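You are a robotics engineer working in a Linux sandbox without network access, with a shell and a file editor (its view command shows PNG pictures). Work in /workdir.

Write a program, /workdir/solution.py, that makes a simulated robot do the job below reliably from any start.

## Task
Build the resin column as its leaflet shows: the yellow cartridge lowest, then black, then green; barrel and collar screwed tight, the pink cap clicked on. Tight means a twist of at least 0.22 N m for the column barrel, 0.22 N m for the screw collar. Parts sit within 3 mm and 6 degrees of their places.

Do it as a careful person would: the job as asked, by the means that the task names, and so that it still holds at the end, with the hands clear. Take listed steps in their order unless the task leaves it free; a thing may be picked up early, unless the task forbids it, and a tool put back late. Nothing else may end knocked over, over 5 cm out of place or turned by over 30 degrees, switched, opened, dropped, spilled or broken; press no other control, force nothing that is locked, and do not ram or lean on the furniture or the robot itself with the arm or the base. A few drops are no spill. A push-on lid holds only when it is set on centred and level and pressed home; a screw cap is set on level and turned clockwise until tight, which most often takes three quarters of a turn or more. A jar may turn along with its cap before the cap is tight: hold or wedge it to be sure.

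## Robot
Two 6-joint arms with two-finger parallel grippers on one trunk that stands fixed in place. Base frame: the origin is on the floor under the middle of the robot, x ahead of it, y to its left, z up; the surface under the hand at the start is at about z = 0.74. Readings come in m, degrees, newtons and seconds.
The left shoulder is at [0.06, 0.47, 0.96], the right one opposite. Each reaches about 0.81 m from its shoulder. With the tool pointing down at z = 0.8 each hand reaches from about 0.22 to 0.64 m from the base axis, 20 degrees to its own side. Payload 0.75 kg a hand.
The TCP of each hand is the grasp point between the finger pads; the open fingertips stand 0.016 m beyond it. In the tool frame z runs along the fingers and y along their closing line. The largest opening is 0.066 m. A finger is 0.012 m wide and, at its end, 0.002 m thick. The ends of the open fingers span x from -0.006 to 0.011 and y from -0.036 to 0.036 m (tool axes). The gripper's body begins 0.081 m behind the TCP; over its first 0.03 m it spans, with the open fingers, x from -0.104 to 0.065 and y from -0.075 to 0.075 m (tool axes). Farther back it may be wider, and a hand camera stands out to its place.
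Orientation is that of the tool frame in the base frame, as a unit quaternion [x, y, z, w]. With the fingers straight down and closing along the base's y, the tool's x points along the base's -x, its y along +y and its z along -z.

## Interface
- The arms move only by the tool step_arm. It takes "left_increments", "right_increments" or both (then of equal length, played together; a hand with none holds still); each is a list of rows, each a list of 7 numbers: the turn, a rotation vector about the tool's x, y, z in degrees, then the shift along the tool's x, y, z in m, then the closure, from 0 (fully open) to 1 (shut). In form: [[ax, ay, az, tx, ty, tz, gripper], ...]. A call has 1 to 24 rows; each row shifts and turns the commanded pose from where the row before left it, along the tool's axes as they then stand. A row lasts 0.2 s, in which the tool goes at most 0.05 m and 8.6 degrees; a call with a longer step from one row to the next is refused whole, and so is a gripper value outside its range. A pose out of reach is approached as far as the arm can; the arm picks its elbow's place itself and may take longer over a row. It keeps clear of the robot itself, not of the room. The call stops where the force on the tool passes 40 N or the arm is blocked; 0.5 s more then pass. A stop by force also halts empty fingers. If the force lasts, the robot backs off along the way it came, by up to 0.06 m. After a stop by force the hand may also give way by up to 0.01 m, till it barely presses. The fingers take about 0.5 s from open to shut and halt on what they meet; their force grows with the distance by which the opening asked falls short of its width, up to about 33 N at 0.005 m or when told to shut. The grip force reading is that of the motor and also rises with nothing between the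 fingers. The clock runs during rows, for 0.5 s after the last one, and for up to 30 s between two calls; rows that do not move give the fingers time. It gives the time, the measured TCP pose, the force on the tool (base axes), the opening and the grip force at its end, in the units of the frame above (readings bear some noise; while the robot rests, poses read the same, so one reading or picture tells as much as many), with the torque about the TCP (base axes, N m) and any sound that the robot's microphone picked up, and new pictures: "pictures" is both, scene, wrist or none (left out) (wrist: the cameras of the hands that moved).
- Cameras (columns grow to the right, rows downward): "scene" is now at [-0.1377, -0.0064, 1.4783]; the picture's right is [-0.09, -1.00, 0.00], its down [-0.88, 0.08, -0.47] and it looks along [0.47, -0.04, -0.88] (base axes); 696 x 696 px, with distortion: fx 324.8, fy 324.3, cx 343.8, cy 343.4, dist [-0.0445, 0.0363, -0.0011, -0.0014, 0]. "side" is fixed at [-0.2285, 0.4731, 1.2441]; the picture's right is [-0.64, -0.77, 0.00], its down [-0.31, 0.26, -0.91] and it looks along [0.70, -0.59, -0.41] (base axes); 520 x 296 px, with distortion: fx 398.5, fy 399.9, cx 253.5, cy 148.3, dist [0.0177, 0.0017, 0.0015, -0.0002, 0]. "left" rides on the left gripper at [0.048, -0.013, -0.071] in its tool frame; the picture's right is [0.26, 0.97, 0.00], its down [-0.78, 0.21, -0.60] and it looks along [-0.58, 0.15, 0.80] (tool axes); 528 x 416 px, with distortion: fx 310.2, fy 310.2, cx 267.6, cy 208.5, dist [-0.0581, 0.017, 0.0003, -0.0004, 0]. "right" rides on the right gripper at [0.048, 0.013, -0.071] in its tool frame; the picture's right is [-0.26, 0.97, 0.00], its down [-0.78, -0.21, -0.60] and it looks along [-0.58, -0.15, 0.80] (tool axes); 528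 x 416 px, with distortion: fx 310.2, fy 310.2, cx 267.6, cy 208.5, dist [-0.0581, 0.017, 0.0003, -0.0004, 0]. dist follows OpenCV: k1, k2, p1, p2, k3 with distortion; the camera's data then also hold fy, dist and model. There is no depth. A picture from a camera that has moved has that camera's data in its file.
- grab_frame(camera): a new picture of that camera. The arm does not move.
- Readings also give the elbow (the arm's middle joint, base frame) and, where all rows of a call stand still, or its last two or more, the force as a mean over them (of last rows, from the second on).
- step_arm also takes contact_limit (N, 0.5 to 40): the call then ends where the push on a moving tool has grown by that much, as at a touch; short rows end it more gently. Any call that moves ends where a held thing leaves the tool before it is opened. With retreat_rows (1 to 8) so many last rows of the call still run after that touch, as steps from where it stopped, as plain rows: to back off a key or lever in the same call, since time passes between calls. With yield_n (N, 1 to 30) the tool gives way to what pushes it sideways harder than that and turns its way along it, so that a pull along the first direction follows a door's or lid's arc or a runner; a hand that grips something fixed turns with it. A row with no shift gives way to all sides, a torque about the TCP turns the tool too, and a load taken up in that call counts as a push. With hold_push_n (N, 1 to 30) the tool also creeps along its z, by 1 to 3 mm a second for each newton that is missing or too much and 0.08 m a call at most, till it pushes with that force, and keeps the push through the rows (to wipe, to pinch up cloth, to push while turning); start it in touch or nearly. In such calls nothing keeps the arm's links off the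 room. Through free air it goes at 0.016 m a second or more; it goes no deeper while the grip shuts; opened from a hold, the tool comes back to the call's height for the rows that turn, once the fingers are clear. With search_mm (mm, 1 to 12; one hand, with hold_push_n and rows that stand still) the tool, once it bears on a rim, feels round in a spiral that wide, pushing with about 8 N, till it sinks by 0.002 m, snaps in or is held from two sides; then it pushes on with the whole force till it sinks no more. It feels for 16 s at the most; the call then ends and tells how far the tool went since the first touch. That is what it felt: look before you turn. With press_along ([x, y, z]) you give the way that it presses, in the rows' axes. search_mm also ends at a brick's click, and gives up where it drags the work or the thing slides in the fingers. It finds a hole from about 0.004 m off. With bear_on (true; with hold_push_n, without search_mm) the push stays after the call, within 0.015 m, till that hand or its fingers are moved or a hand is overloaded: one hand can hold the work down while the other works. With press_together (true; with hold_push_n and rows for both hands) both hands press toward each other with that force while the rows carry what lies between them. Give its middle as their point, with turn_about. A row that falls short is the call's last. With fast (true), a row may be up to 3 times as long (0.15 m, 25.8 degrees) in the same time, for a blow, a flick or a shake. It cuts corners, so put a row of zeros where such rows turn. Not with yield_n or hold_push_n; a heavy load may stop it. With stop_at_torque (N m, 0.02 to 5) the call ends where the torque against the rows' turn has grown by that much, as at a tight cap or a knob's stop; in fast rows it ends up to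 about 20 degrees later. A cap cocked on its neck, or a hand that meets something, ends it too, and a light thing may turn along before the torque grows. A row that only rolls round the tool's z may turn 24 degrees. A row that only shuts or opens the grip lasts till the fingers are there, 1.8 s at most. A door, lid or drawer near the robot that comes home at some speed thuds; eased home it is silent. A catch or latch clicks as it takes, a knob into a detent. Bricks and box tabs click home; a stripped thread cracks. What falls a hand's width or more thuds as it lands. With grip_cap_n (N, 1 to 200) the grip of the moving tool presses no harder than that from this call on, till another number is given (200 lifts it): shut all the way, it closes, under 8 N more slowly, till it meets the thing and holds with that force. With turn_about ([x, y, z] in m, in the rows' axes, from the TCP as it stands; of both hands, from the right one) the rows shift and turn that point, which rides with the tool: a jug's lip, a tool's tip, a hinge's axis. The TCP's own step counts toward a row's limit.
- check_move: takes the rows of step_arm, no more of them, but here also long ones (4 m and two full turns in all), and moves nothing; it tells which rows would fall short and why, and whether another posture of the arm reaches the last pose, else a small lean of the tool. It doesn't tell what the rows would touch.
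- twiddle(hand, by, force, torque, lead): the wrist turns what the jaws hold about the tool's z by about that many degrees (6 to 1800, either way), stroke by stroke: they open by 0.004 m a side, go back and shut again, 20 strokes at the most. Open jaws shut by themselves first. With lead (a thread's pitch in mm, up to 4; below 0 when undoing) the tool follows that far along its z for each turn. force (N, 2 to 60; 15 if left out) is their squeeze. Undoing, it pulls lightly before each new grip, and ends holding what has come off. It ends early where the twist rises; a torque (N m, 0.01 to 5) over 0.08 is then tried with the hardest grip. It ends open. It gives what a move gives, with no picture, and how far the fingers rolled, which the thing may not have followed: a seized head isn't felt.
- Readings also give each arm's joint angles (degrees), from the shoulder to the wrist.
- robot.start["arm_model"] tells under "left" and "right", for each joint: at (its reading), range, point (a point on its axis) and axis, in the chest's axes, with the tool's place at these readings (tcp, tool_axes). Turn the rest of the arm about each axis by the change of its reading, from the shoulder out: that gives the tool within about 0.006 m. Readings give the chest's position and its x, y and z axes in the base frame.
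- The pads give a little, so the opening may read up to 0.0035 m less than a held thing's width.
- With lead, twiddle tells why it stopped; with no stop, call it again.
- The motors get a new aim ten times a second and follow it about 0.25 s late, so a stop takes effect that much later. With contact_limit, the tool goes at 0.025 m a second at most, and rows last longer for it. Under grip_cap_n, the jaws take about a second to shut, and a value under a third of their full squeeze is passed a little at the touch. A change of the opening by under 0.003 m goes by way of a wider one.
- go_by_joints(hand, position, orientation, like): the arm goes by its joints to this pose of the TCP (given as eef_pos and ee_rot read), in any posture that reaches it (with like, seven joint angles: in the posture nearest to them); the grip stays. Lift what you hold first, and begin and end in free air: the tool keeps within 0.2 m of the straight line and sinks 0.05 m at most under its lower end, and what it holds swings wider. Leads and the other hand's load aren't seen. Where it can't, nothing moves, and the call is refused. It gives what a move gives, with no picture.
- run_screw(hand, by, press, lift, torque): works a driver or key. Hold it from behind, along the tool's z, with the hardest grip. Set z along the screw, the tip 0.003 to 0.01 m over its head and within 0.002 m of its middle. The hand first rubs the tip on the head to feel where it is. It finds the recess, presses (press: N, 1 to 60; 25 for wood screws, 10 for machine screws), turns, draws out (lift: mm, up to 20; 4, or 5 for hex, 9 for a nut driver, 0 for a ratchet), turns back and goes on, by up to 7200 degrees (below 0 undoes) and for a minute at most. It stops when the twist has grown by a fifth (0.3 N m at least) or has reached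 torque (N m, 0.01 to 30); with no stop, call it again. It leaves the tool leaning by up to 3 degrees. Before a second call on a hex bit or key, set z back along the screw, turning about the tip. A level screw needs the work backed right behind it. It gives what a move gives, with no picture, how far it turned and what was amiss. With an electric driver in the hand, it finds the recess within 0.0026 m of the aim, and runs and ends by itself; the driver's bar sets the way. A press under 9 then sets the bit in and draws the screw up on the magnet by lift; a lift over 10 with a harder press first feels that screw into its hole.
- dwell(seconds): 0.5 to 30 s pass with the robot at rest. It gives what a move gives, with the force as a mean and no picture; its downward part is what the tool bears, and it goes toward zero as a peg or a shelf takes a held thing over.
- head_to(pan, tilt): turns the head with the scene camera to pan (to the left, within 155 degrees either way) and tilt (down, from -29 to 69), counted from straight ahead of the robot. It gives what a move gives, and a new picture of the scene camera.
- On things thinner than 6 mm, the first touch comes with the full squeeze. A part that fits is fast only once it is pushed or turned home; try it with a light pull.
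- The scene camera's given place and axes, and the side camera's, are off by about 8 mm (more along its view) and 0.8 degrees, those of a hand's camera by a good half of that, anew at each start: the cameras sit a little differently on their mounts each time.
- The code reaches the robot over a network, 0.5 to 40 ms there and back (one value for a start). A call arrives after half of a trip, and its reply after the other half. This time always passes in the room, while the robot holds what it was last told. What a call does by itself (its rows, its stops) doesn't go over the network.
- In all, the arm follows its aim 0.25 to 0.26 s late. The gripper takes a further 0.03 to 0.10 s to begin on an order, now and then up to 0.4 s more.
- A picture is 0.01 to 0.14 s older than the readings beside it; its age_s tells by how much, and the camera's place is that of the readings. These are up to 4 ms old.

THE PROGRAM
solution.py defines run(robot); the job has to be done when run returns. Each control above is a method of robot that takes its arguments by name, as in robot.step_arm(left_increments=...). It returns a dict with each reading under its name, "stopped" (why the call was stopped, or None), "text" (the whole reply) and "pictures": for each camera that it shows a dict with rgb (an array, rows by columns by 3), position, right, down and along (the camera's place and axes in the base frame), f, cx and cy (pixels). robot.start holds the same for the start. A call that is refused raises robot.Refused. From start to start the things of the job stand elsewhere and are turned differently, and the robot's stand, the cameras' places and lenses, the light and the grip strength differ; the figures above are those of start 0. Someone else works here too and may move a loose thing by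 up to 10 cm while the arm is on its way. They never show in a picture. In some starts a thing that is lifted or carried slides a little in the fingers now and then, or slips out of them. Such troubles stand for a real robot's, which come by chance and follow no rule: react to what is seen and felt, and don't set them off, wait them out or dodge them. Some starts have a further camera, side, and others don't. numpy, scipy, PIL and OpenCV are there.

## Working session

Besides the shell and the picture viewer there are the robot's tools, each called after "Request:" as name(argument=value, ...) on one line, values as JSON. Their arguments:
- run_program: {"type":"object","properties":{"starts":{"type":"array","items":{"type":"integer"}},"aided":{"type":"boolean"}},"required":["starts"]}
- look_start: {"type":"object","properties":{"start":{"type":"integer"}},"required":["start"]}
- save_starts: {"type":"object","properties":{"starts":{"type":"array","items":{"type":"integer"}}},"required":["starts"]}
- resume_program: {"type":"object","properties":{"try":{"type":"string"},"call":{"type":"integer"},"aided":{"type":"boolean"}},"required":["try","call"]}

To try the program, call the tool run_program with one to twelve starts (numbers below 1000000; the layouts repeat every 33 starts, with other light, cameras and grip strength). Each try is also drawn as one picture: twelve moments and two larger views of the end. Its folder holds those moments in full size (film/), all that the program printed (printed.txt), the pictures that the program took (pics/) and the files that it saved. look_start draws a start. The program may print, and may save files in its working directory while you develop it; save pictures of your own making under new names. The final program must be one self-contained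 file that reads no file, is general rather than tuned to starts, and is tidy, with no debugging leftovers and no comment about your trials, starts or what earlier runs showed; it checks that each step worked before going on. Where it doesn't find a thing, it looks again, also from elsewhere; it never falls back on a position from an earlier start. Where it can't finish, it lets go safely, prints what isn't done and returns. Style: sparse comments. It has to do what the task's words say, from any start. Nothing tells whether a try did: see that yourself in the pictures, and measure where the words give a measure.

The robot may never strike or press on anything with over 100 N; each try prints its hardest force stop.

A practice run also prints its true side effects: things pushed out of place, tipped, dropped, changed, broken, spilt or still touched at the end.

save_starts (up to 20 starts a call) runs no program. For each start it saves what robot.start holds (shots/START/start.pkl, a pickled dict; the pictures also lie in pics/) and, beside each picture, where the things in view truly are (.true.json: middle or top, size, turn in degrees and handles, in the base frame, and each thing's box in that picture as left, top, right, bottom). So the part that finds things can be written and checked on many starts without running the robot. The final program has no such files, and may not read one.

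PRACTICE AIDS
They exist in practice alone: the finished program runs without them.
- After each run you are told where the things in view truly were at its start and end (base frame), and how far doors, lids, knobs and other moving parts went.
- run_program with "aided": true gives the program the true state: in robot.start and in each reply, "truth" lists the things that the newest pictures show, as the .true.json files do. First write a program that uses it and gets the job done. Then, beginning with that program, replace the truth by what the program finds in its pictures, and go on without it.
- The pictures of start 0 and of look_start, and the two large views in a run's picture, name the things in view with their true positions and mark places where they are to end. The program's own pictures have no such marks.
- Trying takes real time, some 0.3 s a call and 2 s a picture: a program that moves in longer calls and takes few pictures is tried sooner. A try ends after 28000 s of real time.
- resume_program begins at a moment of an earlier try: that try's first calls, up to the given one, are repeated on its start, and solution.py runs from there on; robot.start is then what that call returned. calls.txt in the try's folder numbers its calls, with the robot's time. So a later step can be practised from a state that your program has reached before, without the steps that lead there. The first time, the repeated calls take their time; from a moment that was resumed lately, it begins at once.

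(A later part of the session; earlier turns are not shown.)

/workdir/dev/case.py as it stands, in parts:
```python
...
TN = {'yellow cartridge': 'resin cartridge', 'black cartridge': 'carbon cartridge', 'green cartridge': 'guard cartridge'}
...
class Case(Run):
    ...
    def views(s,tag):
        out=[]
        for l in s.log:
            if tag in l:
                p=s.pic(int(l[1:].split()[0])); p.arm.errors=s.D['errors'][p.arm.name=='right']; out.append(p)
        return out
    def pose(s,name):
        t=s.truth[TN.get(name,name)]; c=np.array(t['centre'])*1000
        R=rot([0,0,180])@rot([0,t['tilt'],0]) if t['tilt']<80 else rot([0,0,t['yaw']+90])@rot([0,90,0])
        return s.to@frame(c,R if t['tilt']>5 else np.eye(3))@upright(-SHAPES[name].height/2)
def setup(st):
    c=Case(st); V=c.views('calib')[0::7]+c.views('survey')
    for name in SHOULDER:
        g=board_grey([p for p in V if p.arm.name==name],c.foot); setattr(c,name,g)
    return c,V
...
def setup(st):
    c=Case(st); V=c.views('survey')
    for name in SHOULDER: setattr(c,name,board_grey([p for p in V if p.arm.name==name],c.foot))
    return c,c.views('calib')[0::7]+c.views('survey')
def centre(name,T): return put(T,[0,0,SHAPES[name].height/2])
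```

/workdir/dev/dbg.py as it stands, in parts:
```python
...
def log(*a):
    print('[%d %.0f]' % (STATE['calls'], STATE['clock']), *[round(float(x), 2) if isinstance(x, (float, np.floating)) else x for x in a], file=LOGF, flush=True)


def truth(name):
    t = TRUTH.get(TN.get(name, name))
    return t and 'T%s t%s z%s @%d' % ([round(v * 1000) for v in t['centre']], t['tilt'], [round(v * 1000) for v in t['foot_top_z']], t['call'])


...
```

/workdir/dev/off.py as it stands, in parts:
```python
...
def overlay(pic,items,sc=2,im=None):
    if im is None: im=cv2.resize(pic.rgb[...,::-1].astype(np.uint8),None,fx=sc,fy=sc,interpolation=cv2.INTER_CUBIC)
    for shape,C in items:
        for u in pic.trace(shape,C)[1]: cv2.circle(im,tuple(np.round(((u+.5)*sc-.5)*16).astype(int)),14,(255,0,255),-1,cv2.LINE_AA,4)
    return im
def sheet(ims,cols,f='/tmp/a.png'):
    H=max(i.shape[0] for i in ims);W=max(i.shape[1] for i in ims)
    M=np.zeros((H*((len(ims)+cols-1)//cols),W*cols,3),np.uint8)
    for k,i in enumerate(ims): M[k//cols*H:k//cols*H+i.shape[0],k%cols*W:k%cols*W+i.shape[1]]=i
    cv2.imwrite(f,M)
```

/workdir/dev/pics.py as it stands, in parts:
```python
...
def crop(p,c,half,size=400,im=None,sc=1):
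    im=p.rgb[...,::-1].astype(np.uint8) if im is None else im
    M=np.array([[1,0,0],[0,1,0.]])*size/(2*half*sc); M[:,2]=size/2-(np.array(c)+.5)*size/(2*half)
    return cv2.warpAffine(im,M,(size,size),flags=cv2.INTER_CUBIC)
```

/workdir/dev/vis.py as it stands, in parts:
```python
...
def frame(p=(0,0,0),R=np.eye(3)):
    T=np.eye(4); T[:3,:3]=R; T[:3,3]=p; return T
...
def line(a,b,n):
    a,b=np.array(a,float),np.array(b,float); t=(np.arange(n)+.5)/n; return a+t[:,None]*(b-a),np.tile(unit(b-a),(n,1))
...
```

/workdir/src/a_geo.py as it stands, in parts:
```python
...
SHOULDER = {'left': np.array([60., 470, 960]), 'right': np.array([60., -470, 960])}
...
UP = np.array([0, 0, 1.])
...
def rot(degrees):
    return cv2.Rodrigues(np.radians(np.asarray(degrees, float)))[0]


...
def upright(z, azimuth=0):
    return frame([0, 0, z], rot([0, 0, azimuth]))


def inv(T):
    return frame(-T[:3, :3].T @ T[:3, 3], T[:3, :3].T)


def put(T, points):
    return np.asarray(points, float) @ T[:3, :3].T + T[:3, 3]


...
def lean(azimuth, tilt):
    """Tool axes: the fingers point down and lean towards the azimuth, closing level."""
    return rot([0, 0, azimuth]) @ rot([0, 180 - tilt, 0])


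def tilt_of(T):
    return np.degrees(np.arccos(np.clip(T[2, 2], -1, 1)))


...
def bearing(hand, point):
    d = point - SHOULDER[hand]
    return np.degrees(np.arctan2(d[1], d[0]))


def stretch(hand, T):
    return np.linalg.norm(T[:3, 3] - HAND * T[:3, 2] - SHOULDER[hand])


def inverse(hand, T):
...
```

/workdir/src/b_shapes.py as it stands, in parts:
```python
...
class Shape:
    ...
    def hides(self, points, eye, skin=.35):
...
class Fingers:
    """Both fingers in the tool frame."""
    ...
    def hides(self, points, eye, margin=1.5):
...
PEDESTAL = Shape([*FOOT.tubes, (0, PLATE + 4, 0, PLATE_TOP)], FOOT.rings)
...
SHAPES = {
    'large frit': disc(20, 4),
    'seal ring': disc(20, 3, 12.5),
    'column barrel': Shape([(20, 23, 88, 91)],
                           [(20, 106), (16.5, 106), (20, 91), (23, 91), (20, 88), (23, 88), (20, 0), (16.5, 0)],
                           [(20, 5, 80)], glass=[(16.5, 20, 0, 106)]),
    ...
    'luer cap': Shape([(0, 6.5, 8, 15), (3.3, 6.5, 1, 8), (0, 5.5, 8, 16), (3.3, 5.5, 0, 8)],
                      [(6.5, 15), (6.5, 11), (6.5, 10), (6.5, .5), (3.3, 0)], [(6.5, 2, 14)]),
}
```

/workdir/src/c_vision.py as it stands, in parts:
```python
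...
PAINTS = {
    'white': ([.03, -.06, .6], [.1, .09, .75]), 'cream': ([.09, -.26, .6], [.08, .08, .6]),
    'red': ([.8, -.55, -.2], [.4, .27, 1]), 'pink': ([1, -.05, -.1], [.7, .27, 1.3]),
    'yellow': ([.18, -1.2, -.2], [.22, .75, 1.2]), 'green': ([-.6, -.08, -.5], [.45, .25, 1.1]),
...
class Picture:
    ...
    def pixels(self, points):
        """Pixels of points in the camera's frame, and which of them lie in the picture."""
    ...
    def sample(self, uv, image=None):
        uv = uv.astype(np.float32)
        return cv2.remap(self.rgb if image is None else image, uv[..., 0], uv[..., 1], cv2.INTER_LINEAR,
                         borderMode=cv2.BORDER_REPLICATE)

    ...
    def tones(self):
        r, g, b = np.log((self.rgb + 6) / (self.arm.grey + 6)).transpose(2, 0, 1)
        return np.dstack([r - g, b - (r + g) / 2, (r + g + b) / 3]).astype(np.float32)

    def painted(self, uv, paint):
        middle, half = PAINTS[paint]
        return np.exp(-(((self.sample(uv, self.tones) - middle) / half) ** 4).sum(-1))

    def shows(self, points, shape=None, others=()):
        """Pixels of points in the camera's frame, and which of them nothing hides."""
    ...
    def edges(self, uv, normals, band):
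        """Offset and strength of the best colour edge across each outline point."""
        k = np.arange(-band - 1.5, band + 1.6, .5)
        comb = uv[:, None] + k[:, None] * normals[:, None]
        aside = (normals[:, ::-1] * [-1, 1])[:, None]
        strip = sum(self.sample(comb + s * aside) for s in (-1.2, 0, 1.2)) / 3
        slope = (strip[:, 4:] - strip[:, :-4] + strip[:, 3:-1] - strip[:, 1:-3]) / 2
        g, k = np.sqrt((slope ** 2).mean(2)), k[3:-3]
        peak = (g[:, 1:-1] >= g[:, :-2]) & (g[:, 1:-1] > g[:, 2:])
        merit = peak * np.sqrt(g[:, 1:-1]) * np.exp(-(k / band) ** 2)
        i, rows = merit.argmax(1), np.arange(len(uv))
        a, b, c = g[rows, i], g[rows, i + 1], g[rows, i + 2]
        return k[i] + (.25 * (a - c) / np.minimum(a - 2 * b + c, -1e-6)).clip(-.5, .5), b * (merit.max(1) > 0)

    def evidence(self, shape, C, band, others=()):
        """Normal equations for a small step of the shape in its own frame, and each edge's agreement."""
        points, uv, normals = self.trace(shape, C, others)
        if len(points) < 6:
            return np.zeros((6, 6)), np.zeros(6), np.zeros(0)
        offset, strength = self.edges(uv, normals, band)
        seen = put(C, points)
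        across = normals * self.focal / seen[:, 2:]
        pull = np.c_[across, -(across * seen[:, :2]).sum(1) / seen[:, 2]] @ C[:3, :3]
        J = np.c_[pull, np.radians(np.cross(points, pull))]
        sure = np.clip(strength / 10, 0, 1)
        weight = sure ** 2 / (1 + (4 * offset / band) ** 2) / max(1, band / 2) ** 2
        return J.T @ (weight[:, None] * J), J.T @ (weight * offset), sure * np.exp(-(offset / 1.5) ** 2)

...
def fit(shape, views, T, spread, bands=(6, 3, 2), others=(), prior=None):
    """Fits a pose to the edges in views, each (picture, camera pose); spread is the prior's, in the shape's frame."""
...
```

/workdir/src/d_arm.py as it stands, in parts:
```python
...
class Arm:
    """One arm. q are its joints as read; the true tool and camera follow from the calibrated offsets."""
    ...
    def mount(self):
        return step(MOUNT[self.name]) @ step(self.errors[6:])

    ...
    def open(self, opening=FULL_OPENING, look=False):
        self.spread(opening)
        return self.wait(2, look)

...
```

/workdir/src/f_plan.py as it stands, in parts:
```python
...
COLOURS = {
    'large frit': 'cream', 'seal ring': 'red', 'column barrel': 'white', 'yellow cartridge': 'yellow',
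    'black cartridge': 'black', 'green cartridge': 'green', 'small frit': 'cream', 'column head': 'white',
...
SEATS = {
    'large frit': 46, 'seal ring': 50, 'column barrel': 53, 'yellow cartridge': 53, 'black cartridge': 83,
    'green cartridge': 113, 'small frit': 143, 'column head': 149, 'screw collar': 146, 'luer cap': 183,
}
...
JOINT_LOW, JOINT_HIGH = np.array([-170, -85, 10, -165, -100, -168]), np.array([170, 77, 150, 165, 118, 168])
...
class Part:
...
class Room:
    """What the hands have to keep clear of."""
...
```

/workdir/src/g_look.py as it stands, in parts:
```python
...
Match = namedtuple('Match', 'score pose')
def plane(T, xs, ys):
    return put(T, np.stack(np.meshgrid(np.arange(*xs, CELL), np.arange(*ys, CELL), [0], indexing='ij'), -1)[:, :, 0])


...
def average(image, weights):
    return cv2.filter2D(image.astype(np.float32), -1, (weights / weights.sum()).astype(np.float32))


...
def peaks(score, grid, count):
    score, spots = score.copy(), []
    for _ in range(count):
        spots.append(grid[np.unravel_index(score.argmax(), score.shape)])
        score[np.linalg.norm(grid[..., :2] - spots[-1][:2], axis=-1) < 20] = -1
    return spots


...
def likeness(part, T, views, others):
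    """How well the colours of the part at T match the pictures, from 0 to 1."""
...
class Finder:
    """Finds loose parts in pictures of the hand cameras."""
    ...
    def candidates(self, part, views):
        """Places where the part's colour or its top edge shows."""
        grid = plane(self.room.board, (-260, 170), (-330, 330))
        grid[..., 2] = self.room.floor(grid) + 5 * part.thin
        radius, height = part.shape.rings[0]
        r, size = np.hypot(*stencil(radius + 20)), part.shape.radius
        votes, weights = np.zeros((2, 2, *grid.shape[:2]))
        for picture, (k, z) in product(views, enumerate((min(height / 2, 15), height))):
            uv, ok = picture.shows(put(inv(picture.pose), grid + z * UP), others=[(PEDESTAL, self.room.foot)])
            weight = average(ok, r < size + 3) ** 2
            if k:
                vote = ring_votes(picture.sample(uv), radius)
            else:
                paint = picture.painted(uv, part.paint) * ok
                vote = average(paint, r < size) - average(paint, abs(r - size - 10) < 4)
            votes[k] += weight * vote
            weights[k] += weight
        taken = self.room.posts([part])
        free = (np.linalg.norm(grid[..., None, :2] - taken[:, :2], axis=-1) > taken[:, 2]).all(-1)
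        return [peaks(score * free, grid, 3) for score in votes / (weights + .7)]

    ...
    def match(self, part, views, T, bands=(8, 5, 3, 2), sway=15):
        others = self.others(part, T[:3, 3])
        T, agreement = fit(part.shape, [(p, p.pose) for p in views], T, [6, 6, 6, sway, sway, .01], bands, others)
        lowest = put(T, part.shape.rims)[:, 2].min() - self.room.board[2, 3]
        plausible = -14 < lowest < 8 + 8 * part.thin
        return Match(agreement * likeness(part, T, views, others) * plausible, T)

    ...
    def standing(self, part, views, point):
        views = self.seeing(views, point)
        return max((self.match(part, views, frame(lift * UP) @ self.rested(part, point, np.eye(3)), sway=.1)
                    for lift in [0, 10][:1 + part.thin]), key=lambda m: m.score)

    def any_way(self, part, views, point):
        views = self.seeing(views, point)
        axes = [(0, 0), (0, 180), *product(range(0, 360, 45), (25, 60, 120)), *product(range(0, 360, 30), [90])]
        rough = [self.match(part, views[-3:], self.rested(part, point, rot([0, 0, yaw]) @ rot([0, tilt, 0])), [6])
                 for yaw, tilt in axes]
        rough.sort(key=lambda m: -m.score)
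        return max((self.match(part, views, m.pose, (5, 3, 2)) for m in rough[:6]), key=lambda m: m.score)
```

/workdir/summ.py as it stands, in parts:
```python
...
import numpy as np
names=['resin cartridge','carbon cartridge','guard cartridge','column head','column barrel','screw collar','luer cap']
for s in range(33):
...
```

```bash
cd /workdir && cat > /tmp/v.py <<'E'
exec(open('/workdir/dev/case.py').read())
ims=[]
for st in (4,11,28):
    c,V=setup(st); grid=plane(c.foot,(-260,170),(-330,330))
    n=sum(p.shows(put(inv(p.pose),grid+10*UP),others=[(PEDESTAL,c.foot)])[1].astype(int) for p in V)
    im=cv2.applyColorMap((n*42).clip(0,255).astype(np.uint8),cv2.COLORMAP_JET)[::-1,::-1]
    im=cv2.resize(im,None,fx=2,fy=2,interpolation=0)
    cv2.rectangle(im,(int(60*.8),int(65*.8)),(int(600*.8),int(335*.8)),(255,255,255),1); cv2.line(im,(0,int(410*.8)),(600,int(410*.8)),(255,255,255))
    ims.append(im)
c,V=setup(11); ims+=[p.rgb[...,::-1].astype(np.uint8) for p in V[2:5]]
sheet(ims,3)
E
python /tmp/v.py
```

```text
(no output)
```

View /tmp/a.png

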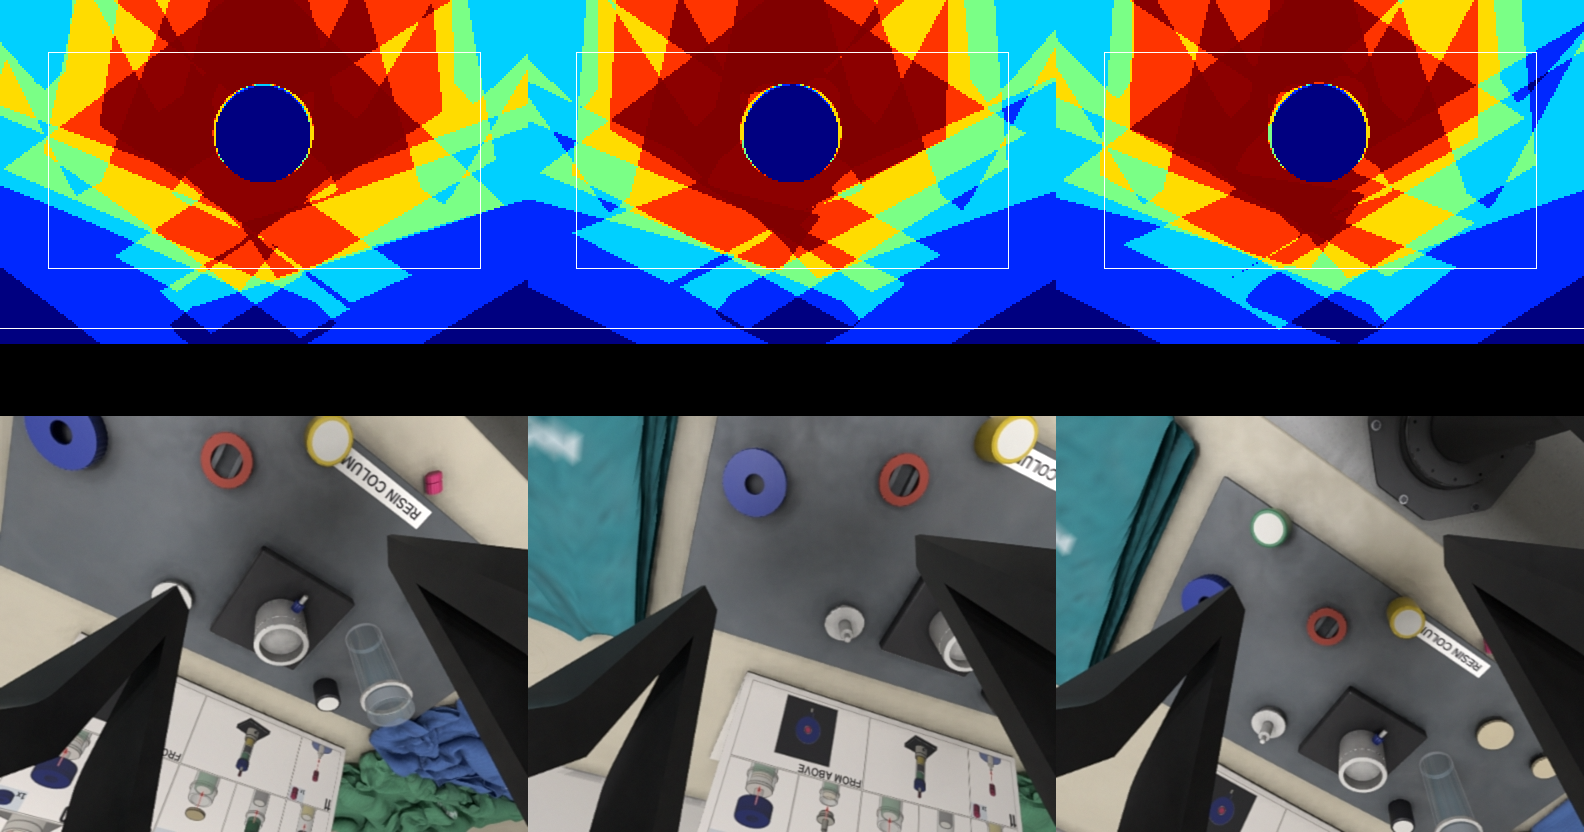

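```bash
cd /workdir && cat > /tmp/v.py <<'E'
exec(open('/workdir/dev/case.py').read())
c,V=setup(4); P=V[0]
arms=[]
for n in SHOULDER:
    a=Arm.__new__(Arm); a.name=n; a.errors=np.zeros(12); a.errors[8]=7; a.held=None; a.opening=66; arms.append(a)
feet=[frame([x,y,748]) for x,y in ((470,-30),(470,170),(570,20),(570,120))]
cells=np.array([[x,y,12] for x in range(-230,131,20) for y in range(-280,281,20)],float)
def cover(arm,foot,x,y,d,swing,tilt):
    side=np.sign(SHOULDER[arm.name][1]); target=put(foot,[x,side*y,0])
    for farther, more in sorted(product(range(0, 100, 20), range(0, 60, 5)), key=lambda c: c[0] + 4 * c[1]):
        R = lean(bearing(arm.name, target) + swing*side, min(tilt + more, 35)); C = frame(R=R) @ arm.mount
        T = frame(target - C[:3, :3] @ [0, -.2, 1] * (d + farther) - C[:3, 3], R); q=inverse(arm.name,T)
        if stretch(arm.name,T)<588 and (q>JOINT_LOW).all() and (q<JOINT_HIGH).all() and abs(q[4])>12 and abs(q[0])<100: break
    else: return np.zeros(len(cells))
    P.mount=arm.mount; pts=put(inv(T@arm.mount),put(foot,cells)); uv,ok=P.pixels(pts); ok&=((uv>15)&(uv<P.size-15)).all(1)
    ok&=~Fingers(66).hides(put(arm.mount,pts),arm.mount[:3,3],4)
    return ok*np.clip(380/pts[:,2],0,1)**2
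opts=list(product((-200,-160,-120,-80,-40),(0,60,120,180,240),(300,),(0,25,50),(-20,-5)))
M=np.array([[sum(cover(a,f,*o) for a in arms) for f in feet] for o in opts])
base=np.array([sum(cover(a,f,0,0,260,0,0) for a in arms) for f in feet])
def val(n): return (1-np.exp(-n/1.3)).mean()
for K in (3,4):
    sel=[0]*K
    for it in range(4):
        for k in range(K):
            rest=base+sum(M[i] for j,i in enumerate(sel) if j!=k); sel[k]=max(range(len(opts)),key=lambda i:val(rest+M[i]))
    n=base+M[sel].sum(0); print([opts[i] for i in sel],val(n),(n<1.5).mean(),(n<.6).mean())
n=base+np.array([sum(cover(a,f,*o) for a in arms for o in [(-40,40,300,0,-15),(0,170,300,0,-15),(-150,150,300,0,-15)]) for f in feet]); print(val(n),(n<1.5).mean(),(n<.6).mean())
E
time python /tmp/v.py
```

```text
[(-200, 120, 300, 0, -5), (-160, 180, 300, 50, -20), (-200, 60, 300, 0, -5)] 0.9251620539667327 0.009981851179673321 0.0
[(-160, 240, 300, 0, -5), (-200, 120, 300, 0, -5), (-160, 180, 300, 50, -20), (-200, 60, 300, 0, -5)] 0.9608709128816717 0.00045372050816696913 0.0
0.7870037588158548 0.3017241379310345 0.04128856624319419
real	0m1.793s
user	0m1.828s
sys	0m0.095s
```

```bash
cd /workdir && python - <<'E'
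s=open('src/c_vision.py').read()
s=s.replace('''        """Offset and strength of the best colour edge across each outline point."""
        k = np.arange(-band - 1.5, band + 1.6, .5)
        comb = uv[:, None] + k[:, None] * normals[:, None]
        aside = (normals[:, ::-1] * [-1, 1])[:, None]
        strip = sum(self.sample(comb + s * aside) for s in (-1.2, 0, 1.2)) / 3
''','''        """Offset of the best colour edge across each outline point, and how clear and parallel that edge is."""
        k = np.arange(-band - 1.5, band + 1.6, .5)
        comb = uv[:, None] + k[:, None] * normals[:, None]
        before, middle, after = (self.sample(comb + s * (normals[:, ::-1] * [-1, 1])[:, None]) for s in (-1.4, 0, 1.4))
        strip = (before + middle + after) / 3
''')
s=s.replace('''        return k[i] + (.25 * (a - c) / np.minimum(a - 2 * b + c, -1e-6)).clip(-.5, .5), b * (merit.max(1) > 0)
''','''        askew = ((after - before)[rows, i + 3] ** 2).mean(1)
        sure = np.clip(b / 10, 0, 1) * (merit.max(1) > 0) * b * b / (b * b + askew + 1e-6)
        return k[i] + (.25 * (a - c) / np.minimum(a - 2 * b + c, -1e-6)).clip(-.5, .5), sure
''')
s=s.replace("offset, strength = self.edges(uv, normals, band)","offset, sure = self.edges(uv, normals, band)")
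s=s.replace("        sure = np.clip(strength / 10, 0, 1)\n","")
open('src/c_vision.py','w').write(s)

s=open('src/g_look.py').read()
s=s.replace("vote = average(paint, r < size) - average(paint, abs(r - size - 10) < 4)","vote = average(paint, r < size) - 2.5 * average(paint, abs(r - size - 14) < 4)")
s=s.replace("return [peaks(score * free, grid, 3) for score in votes / (weights + .7)]",
"""x, y, _ = np.moveaxis(put(inv(self.room.board), grid), -1, 0)
        likely = np.where((abs(x + 50) < 185) & (abs(y) < 270), 1, .4)
        return [peaks(score * free * likely, grid, 4) for score in votes / (weights + .7)]""")
s=s.replace("return Match(agreement * likeness(part, T, views, others) * plausible, T)","return Match(agreement * np.sqrt(likeness(part, T, views, others)) * plausible, T)")
open('src/g_look.py','w').write(s)
E
cat > /tmp/v.py <<'E'
exec(open('/workdir/dev/case.py').read())
for st in map(int,sys.argv[1:]):
    c,V=setup(st); parts=[Part(n) for n in SEATS]; room=Room(parts,c.foot); F=Finder(room); out=[]
    for p in parts:
        C=F.candidates(p,V); true=centre(p.name,c.pose(p.name)); good=[(0,0)];bad=[(0,0)]; rank=[]
        for group in C:
            d=[np.linalg.norm((s-true)[:2]) for s in group]; rank.append(str(np.argmin(d)) if min(d)<14 else '-')
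            for s in group:
                m=F.standing(p,V,s); e=np.linalg.norm(centre(p.name,m.pose)-true)
                (good if e<10 else bad).append((m.score,e))
        tl=c.truth[TN.get(p.name,p.name)]['tilt']
        out.append('%s%s %s %.2f/%.2f'%(p.name.split()[-1 if 'col' in p.name[:3] else 0][:3],'*%d'%tl if tl else '',''.join(rank),max(good)[0],max(bad)[0]))
    print(st,' | '.join(out),flush=True)
E
(python /tmp/v.py 4 7 11 13 17 22 > /tmp/o1 2>&1 &  python /tmp/v.py 12 20 28 23 25 30 > /tmp/o2 2>&1; wait); cat /tmp/o1 /tmp/o2
```

```text
4 lar 00 0.74/0.38 | sea 00 0.72/0.04 | bar -1 0.40/0.09 | yel*21 01 0.25/0.04 | bla*90 0- 0.08/0.07 | gre 00 0.55/0.07 | sma 11 0.84/0.26 | hea 22 0.60/0.24 | scr 00 0.69/0.10 | lue 02 0.55/0.07
7 lar 00 0.71/0.30 | sea 01 0.66/0.03 | bar -0 0.64/0.09 | yel 00 0.62/0.13 | bla -2 0.52/0.13 | gre 01 0.52/0.13 | sma 12 0.72/0.24 | hea -- 0.00/0.27 | scr*18 01 0.52/0.18 | lue 00 0.42/0.11
11 lar 00 0.80/0.33 | sea 02 0.75/0.04 | bar -0 0.64/0.14 | yel 01 0.59/0.21 | bla 00 0.56/0.21 | gre 13 0.21/0.12 | sma 11 0.78/0.29 | hea -1 0.63/0.21 | scr 00 0.70/0.09 | lue*90 0- 0.35/0.07
13 lar 00 0.75/0.36 | sea 01 0.72/0.04 | bar -0 0.58/0.14 | yel 01 0.65/0.08 | bla 02 0.62/0.06 | gre 00 0.54/0.13 | sma 11 0.76/0.32 | hea -2 0.60/0.20 | scr 00 0.67/0.16 | lue*90 0- 0.34/0.09
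17 lar 01 0.80/0.37 | sea 00 0.68/0.04 | bar -0 0.61/0.11 | yel 01 0.64/0.05 | bla*90 1- 0.11/0.07 | gre 00 0.63/0.07 | sma 11 0.76/0.29 | hea 00 0.62/0.16 | scr 00 0.59/0.10 | lue 00 0.48/0.09
22 lar 01 0.77/0.38 | sea 00 0.73/0.04 | bar -0 0.60/0.12 | yel 01 0.66/0.06 | bla 30 0.66/0.07 | gre*90 0- 0.06/0.12 | sma 11 0.76/0.26 | hea -1 0.65/0.15 | scr 00 0.74/0.10 | lue 0- 0.45/0.07
12 lar 01 0.66/0.37 | sea 00 0.73/0.03 | bar -0 0.46/0.12 | yel 01 0.67/0.06 | bla 02 0.67/0.05 | gre 00 0.48/0.11 | sma 11 0.68/0.24 | hea*26 0- 0.26/0.22 | scr 00 0.70/0.08 | lue 00 0.52/0.07
20 lar 01 0.54/0.35 | sea 00 0.48/0.04 | bar -0 0.43/0.13 | yel 01 0.45/0.04 | bla 00 0.58/0.07 | gre 02 0.37/0.11 | sma 11 0.64/0.26 | hea -- 0.00/0.20 | scr 00 0.50/0.10 | lue*90 02 0.29/0.09
28 lar 00 0.52/0.36 | sea 01 0.61/0.03 | bar -0 0.48/0.14 | yel 00 0.48/0.10 | bla -1 0.49/0.14 | gre 02 0.43/0.08 | sma 11 0.59/0.22 | hea*47 0- 0.37/0.21 | scr 00 0.59/0.12 | lue*90 02 0.38/0.03
23 lar 00 0.73/0.36 | sea 00 0.70/0.04 | bar -0 0.61/0.11 | yel 00 0.65/0.05 | bla*90 0- 0.07/0.06 | gre 01 0.69/0.06 | sma 11 0.72/0.28 | hea*30 0- 0.00/0.48 | scr 00 0.70/0.10 | lue 01 0.55/0.06
25 lar 00 0.63/0.35 | sea 01 0.73/0.04 | bar -0 0.52/0.09 | yel 00 0.55/0.11 | bla 03 0.44/0.10 | gre 02 0.40/0.11 | sma 11 0.72/0.27 | hea 02 0.68/0.43 | scr*12 02 0.44/0.09 | lue 00 0.55/0.07
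30 lar 00 0.72/0.36 | sea 00 0.66/0.03 | bar -0 0.58/0.12 | yel 10 0.70/0.17 | bla 02 0.59/0.07 | gre*90 0- 0.07/0.20 | sma 11 0.72/0.32 | hea*25 0- 0.00/0.20 | scr 00 0.69/0.16 | lue 02 0.45/0.08
```

```bash
cd /workdir && cat > /tmp/v.py <<'E'
exec(open('/workdir/dev/case.py').read())
ims=[];ms=[]
for st in (7,20,23,30,28,12):
    c,V=setup(st); k=0
    for p in V[::-1]:
        uv,ok=p.shows(put(inv(p.pose),centre('column head',c.pose('column head'))[None]))
        if ok[0] and k<1:
            k+=1; ims.append(crop(p,uv[0],50,280))
            g=np.dstack(np.meshgrid(np.arange(528),np.arange(416)))
            m=(p.painted(g,'white')*255).astype(np.uint8); ms.append(crop(p,uv[0],50,280,np.dstack([m]*3)))
c2=[]
for st in (23,30,28):
    c,V=setup(st)
    for p in c.views('close column')[:2]:
        uv,ok=p.shows(put(inv(p.pose),centre('column head',c.pose('column head'))[None])); c2.append(crop(p,uv[0],90,280))
sheet(ims+ms+c2,6)
E
python /tmp/v.py
```

```text
(no output)
```

View /tmp/a.png

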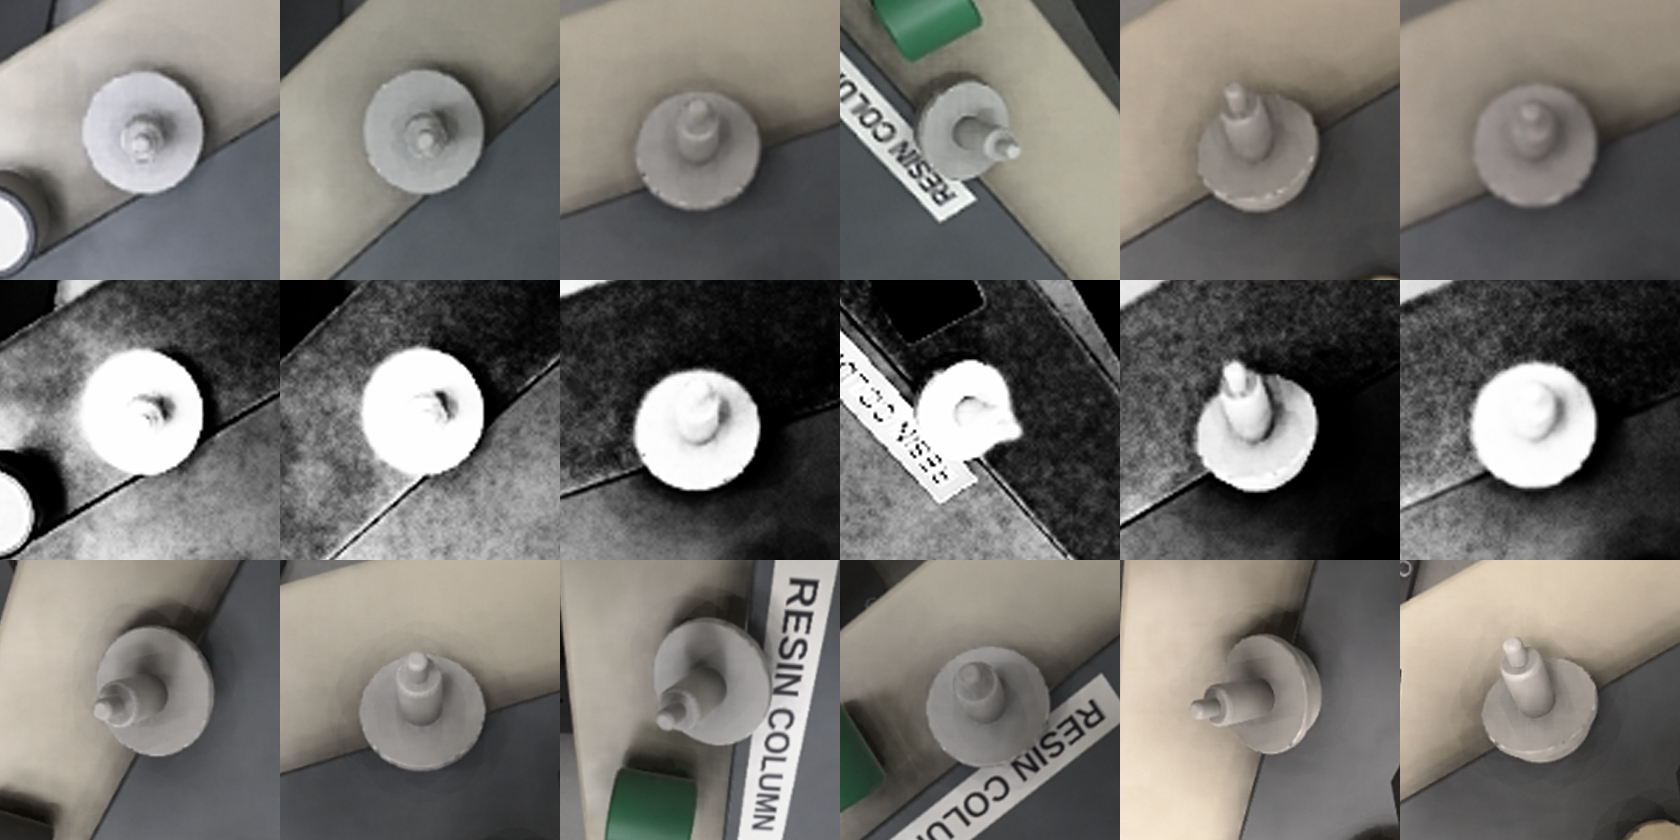

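```bash
cd /workdir && python - <<'E'
s=open('src/c_vision.py').read()
s=s.replace("""    'white': ([.03, -.06, .6], [.1, .09, .75]), 'cream': ([.09, -.26, .6], [.08, .08, .6]),
""","""    'white': ([.035, -.075, .5], [.07, .06, .9]), 'clear': ([.01, -.04, .55], [.11, .1, .7]),
    'cream': ([.09, -.26, .5], [.08, .08, .8]),
""")
s=s.replace("np.log((self.rgb + 6) / (self.arm.grey + 6))","np.log((cv2.GaussianBlur(self.rgb, (0, 0), .8) + 6) / (self.arm.grey + 6))")
open('src/c_vision.py','w').write(s)
s=open('src/f_plan.py').read()
s=s.replace("'column barrel': 'white'","'column barrel': 'clear'")
open('src/f_plan.py','w').write(s)
E
(python /tmp/v.py >/dev/null; true)
cat > /tmp/v2.py <<'E'
exec(open('/workdir/dev/case.py').read())
for st in map(int,sys.argv[1:]):
    c,V=setup(st); parts=[Part(n) for n in SEATS]; room=Room(parts,c.foot); F=Finder(room)
    for p in parts:
        tl=c.truth[TN.get(p.name,p.name)]['tilt']; true=centre(p.name,c.pose(p.name))
        if tl==0 and p.name!='column head': continue
        C=F.candidates(p,V); rank=[]
        for group in C:
            d=[np.linalg.norm((s-true)[:2]) for s in group]; rank.append(str(np.argmin(d)) if min(d)<14 else '-')
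        out=[]; t=time.time()
        def show(m): return '%.2f e%.0f t%.0f a%.0f'%(m.score,np.linalg.norm(centre(p.name,m.pose)-true),tilt_of(m.pose),np.degrees(np.arctan2(m.pose[1,2],m.pose[0,2])))
        for s in C[0][:3]:
            m=F.any_way(p,V,s); out.append(show(m))
        t=time.time()-t
        W=c.views('close '+p.name)
        print(st,p.name,tl,''.join(rank),' | '.join(out),'%.1fs'%t,'CLOSE',W and [show(F.any_way(p,w,true+[3,-2,0])) for w in (W,W[:1],W[1:2],W[2:])],flush=True)
E
(python /tmp/v2.py 4 7 11 13 17 22 > /tmp/o1 2>&1 &  python /tmp/v2.py 12 20 28 23 25 30 > /tmp/o2 2>&1; wait); cat /tmp/o1 /tmp/o2
```

```text
4 yellow cartridge 21 01 0.48 e1 t23 a-175 | 0.07 e236 t132 a-86 | 0.06 e317 t87 a93 1.2s CLOSE ['0.26 e2 t21 a140', '0.22 e5 t51 a-178', '0.12 e8 t93 a93', '0.33 e2 t17 a-165']
4 black cartridge 90 0- 0.34 e1 t89 a1 | 0.03 e235 t74 a5 | 0.18 e367 t135 a165 1.5s CLOSE ['0.21 e2 t88 a-89', '0.19 e9 t106 a-179', '0.37 e3 t92 a-88', '0.31 e8 t84 a-88']
4 column head 0 02 0.62 e1 t1 a-29 | 0.13 e139 t58 a-176 | 0.11 e242 t61 a-3 1.3s CLOSE []
7 column head 0 0- 0.73 e6 t2 a-54 | 0.14 e223 t89 a55 | 0.21 e111 t73 a180 0.6s CLOSE []
7 screw collar 18 01 0.63 e3 t13 a-167 | 0.30 e511 t65 a-134 | 0.20 e20 t84 a1 0.9s CLOSE ['0.22 e2 t6 a-72', '0.64 e4 t12 a169', '0.16 e10 t61 a-4', '0.35 e1 t30 a-125']
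11 column head 0 01 0.65 e1 t0 a-120 | 0.15 e230 t127 a-179 | 0.28 e140 t87 a93 1.5s CLOSE []
11 luer cap 90 0- 0.36 e2 t1 a-168 | 0.05 e184 t21 a-178 | 0.07 e293 t19 a142 1.1s CLOSE ['0.19 e5 t114 a179', '0.30 e9 t105 a-179', '0.25 e5 t90 a-129', '0.25 e4 t116 a179']
13 column head 0 -2 0.24 e114 t86 a-180 | 0.10 e191 t88 a-133 | 0.29 e201 t87 a179 1.1s CLOSE []
13 luer cap 90 0- 0.44 e7 t13 a70 | 0.05 e151 t83 a178 | 0.06 e259 t88 a116 0.7s CLOSE ['0.26 e4 t86 a8', '0.34 e2 t104 a9', '0.30 e5 t4 a130', '0.34 e3 t26 a-88']
17 black cartridge 90 2- 0.05 e241 t88 a32 | 0.05 e199 t127 a-124 | 0.29 e1 t92 a4 1.4s CLOSE ['0.21 e6 t93 a-89', '0.29 e8 t87 a180', '0.21 e6 t93 a-89', '0.30 e6 t92 a1']
17 column head 0 00 0.58 e1 t1 a5 | 0.12 e293 t110 a-27 | 0.09 e444 t101 a87 1.6s CLOSE []
22 green cartridge 90 0- 0.61 e1 t88 a-177 | 0.49 e635 t128 a50 | 0.07 e317 t66 a-82 0.9s CLOSE ['0.36 e1 t91 a3', '0.45 e6 t89 a92', '0.49 e3 t88 a93', '0.55 e1 t61 a93']
22 column head 0 01 0.69 e1 t2 a174 | 0.27 e187 t68 a-180 | 0.31 e295 t86 a179 0.8s CLOSE []
12 column head 26 0- 0.50 e1 t19 a171 | 0.22 e213 t93 a-1 | 0.17 e402 t92 a-38 1.0s CLOSE ['0.37 e4 t17 a-132', '0.34 e5 t13 a115', '0.50 e6 t17 a-29', '0.54 e4 t18 a-131']
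20 column head 0 0- 0.65 e4 t12 a-14 | 0.34 e105 t70 a-179 | 0.26 e69 t87 a-178 0.5s CLOSE []
20 luer cap 90 02 0.35 e3 t86 a-2 | 0.04 e287 t13 a115 | 0.10 e331 t80 a92 1.0s CLOSE ['0.43 e2 t87 a1', '0.41 e3 t88 a3', '0.57 e6 t51 a146', '0.63 e6 t61 a-167']
28 column head 47 0- 0.51 e3 t13 a142 | 0.14 e527 t176 a80 | 0.10 e141 t60 a-82 0.5s CLOSE ['0.31 e3 t2 a126', '0.39 e5 t20 a133', '0.46 e4 t13 a-168', '0.50 e6 t18 a-90']
28 luer cap 90 02 0.40 e3 t14 a-156 | 0.05 e470 t63 a43 | 0.08 e131 t121 a92 0.9s CLOSE ['0.37 e2 t85 a-1', '0.57 e6 t123 a-28', '0.47 e5 t35 a-174', '0.44 e9 t53 a-116']
23 black cartridge 90 0- 0.28 e6 t90 a-177 | 0.07 e199 t116 a-92 | 0.04 e240 t108 a47 1.2s CLOSE ['0.19 e1 t90 a-87', '0.18 e3 t86 a-86', '0.31 e3 t93 a-86', '0.37 e6 t59 a-0']
23 column head 30 0- 0.59 e8 t23 a-38 | 0.22 e157 t88 a1 | 0.09 e520 t102 a93 0.9s CLOSE ['0.45 e2 t22 a-172', '0.42 e2 t21 a-178', '0.57 e5 t21 a-173', '0.57 e3 t22 a-171']
25 column head 0 02 0.58 e2 t4 a103 | 0.13 e152 t119 a-120 | 0.22 e319 t97 a-179 0.7s CLOSE []
25 screw collar 12 02 0.48 e2 t8 a166 | 0.18 e23 t90 a-89 | 0.15 e22 t80 a114 1.1s CLOSE ['0.63 e1 t12 a-177', '0.53 e1 t12 a-174', '0.55 e1 t17 a154', '0.63 e1 t14 a174']
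30 green cartridge 90 0- 0.55 e4 t92 a-7 | 0.33 e479 t113 a81 | 0.17 e22 t116 a-95 1.3s CLOSE ['0.28 e1 t88 a-92', '0.58 e2 t89 a172', '0.43 e1 t89 a83', '0.34 e7 t120 a177']
30 column head 25 0- 0.35 e11 t119 a130 | 0.31 e233 t20 a-67 | 0.10 e197 t103 a43 1.1s CLOSE ['0.38 e3 t9 a-143', '0.32 e2 t3 a175', '0.45 e6 t13 a-78', '0.50 e3 t23 a-129']
```

```bash
cd /workdir && cat > /tmp/v.py <<'E'
exec(open('/workdir/dev/case.py').read())
ims=[]
for st,n in ((4,'black cartridge'),(7,'screw collar'),(13,'luer cap'),(22,'green cartridge'),(28,'column head'),(4,'yellow cartridge')):
    c,V=setup(st); parts=[Part(k) for k in SEATS]; room=Room(parts,c.foot); F=Finder(room); p=Part(n)
    W=c.views('close '+n); true=centre(n,c.pose(n)); tl=c.truth[TN.get(n,n)]['tilt']
    T=frame(true,rot([0,0,180])@rot([0,tl,0]))@upright(-p.shape.height/2)
    for w in W:
        uv,_=w.pixels(put(inv(w.pose),true))
        ims.append(crop(w,uv,75 if n!='luer cap' else 40,300,overlay(w,[(p.shape,inv(w.pose)@T)],3),3))
sheet(ims,6)
E
python /tmp/v.py
```

```text
(no output)
```

View /tmp/a.png

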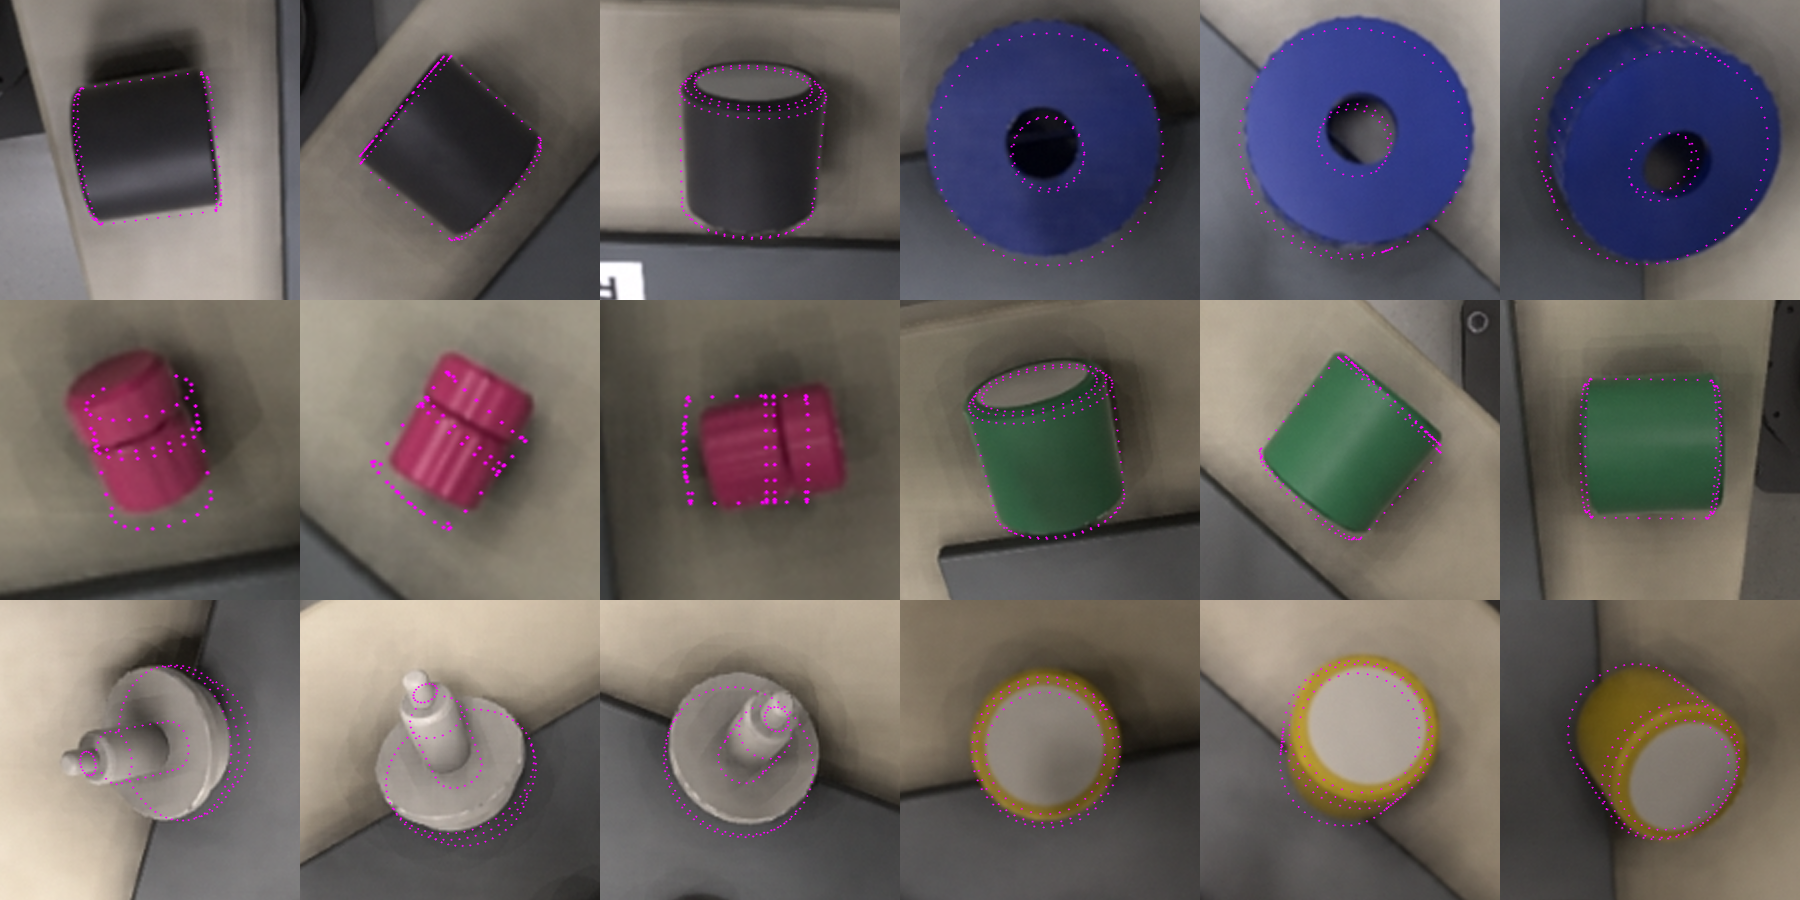

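```bash
cd /workdir && python - <<'E'
s=open('src/b_shapes.py').read()
s=s.replace("[(6.5, 15), (6.5, 11), (6.5, 10), (6.5, .5), (3.3, 0)]","[(6.3, 15.8), (6.5, 11), (6.5, 10), (6.3, .2), (3.3, 0)]")
open('src/b_shapes.py','w').write(s)
s=open('src/c_vision.py').read()
s=s.replace("'white': ([.035, -.075, .5], [.07, .06, .9])","'white': ([.04, -.08, .4], [.07, .065, 1.1])")
open('src/c_vision.py','w').write(s)
E
cat >> dev/case.py <<'E'
ODD=[(4,'yellow cartridge',180),(4,'black cartridge',180),(7,'screw collar',180),(11,'luer cap',52),(12,'column head',180),(13,'luer cap',191),(17,'black cartridge',180),(20,'luer cap',0),(22,'green cartridge',183),(23,'black cartridge',184),(23,'column head',180),(25,'screw collar',180),(28,'column head',180),(28,'luer cap',-1),(30,'green cartridge',172),(30,'column head',180)]
def odd_pose(c,n,az):
    tl=c.truth[TN.get(n,n)]['tilt']
    return frame(centre(n,c.pose(n)),rot([0,0,az])@rot([0,tl,0]))@upright(-SHAPES[n].height/2)
def axis_err(A,B): return np.degrees(np.arccos(np.clip(A[:3,2]@B[:3,2],-1,1)))
E
cat > /tmp/v.py <<'E'
exec(open('/workdir/dev/case.py').read())
ims=[]
for st,n,az in ODD:
    c,V=setup(st); parts=[Part(k) for k in SEATS]; room=Room(parts,c.foot); F=Finder(room); p=Part(n)
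    W=c.views('close '+n); T0=odd_pose(c,n,az); out=[]
    for flip in (0,1):
        T=T0@upright(p.shape.height/2)@frame(R=rot([0,180*flip,0]))@upright(-p.shape.height/2)
        T,a=fit(p.shape,[(w,w.pose) for w in W],T,[6,6,6,8,8,.01],(10,6,4,3,2))
        out.append('a%.2f l%.2f e%.1f ax%.0f'%(a,likeness(p,T,W,[]),np.linalg.norm(centre(n,T)-centre(n,T0)),axis_err(T,T0)))
        if not flip:
            for w in W[:1]:
                uv,_=w.pixels(put(inv(w.pose),centre(n,T))); ims.append(crop(w,uv,75 if n!='luer cap' else 40,300,overlay(w,[(p.shape,inv(w.pose)@T)],3),3))
    print(st,n,*out,sep=' | ')
sheet(ims,6)
E
python /tmp/v.py
```

```text
4 | yellow cartridge | a0.70 l0.86 e2.1 ax1 | a0.51 l0.22 e2.4 ax175
4 | black cartridge | a0.68 l0.49 e1.9 ax2 | a0.65 l0.42 e1.7 ax177
7 | screw collar | a0.74 l0.95 e2.9 ax1 | a0.37 l0.94 e2.9 ax179
11 | luer cap | a0.44 l0.76 e1.1 ax0 | a0.48 l0.80 e1.2 ax180
12 | column head | a0.69 l0.96 e2.2 ax1 | a0.57 l0.94 e18.1 ax178
13 | luer cap | a0.51 l0.91 e3.0 ax3 | a0.45 l0.90 e3.0 ax178
17 | black cartridge | a0.66 l0.48 e1.7 ax0 | a0.61 l0.39 e1.6 ax179
20 | luer cap | a0.48 l0.75 e1.9 ax1 | a0.41 l0.67 e1.9 ax178
22 | green cartridge | a0.66 l0.75 e1.4 ax1 | a0.63 l0.70 e1.1 ax178
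23 | black cartridge | a0.65 l0.42 e1.6 ax1 | a0.61 l0.35 e1.7 ax180
23 | column head | a0.73 l0.97 e0.6 ax1 | a0.26 l0.89 e8.9 ax170
25 | screw collar | a0.71 l0.78 e1.3 ax1 | a0.35 l0.82 e1.3 ax179
28 | column head | a0.50 l0.97 e2.9 ax7 | a0.22 l0.86 e3.0 ax173
28 | luer cap | a0.50 l0.80 e2.1 ax1 | a0.46 l0.70 e2.2 ax178
30 | green cartridge | a0.67 l0.70 e2.1 ax0 | a0.64 l0.69 e2.1 ax180
30 | column head | a0.59 l0.95 e1.5 ax1 | a0.24 l0.77 e3.9 ax166
```

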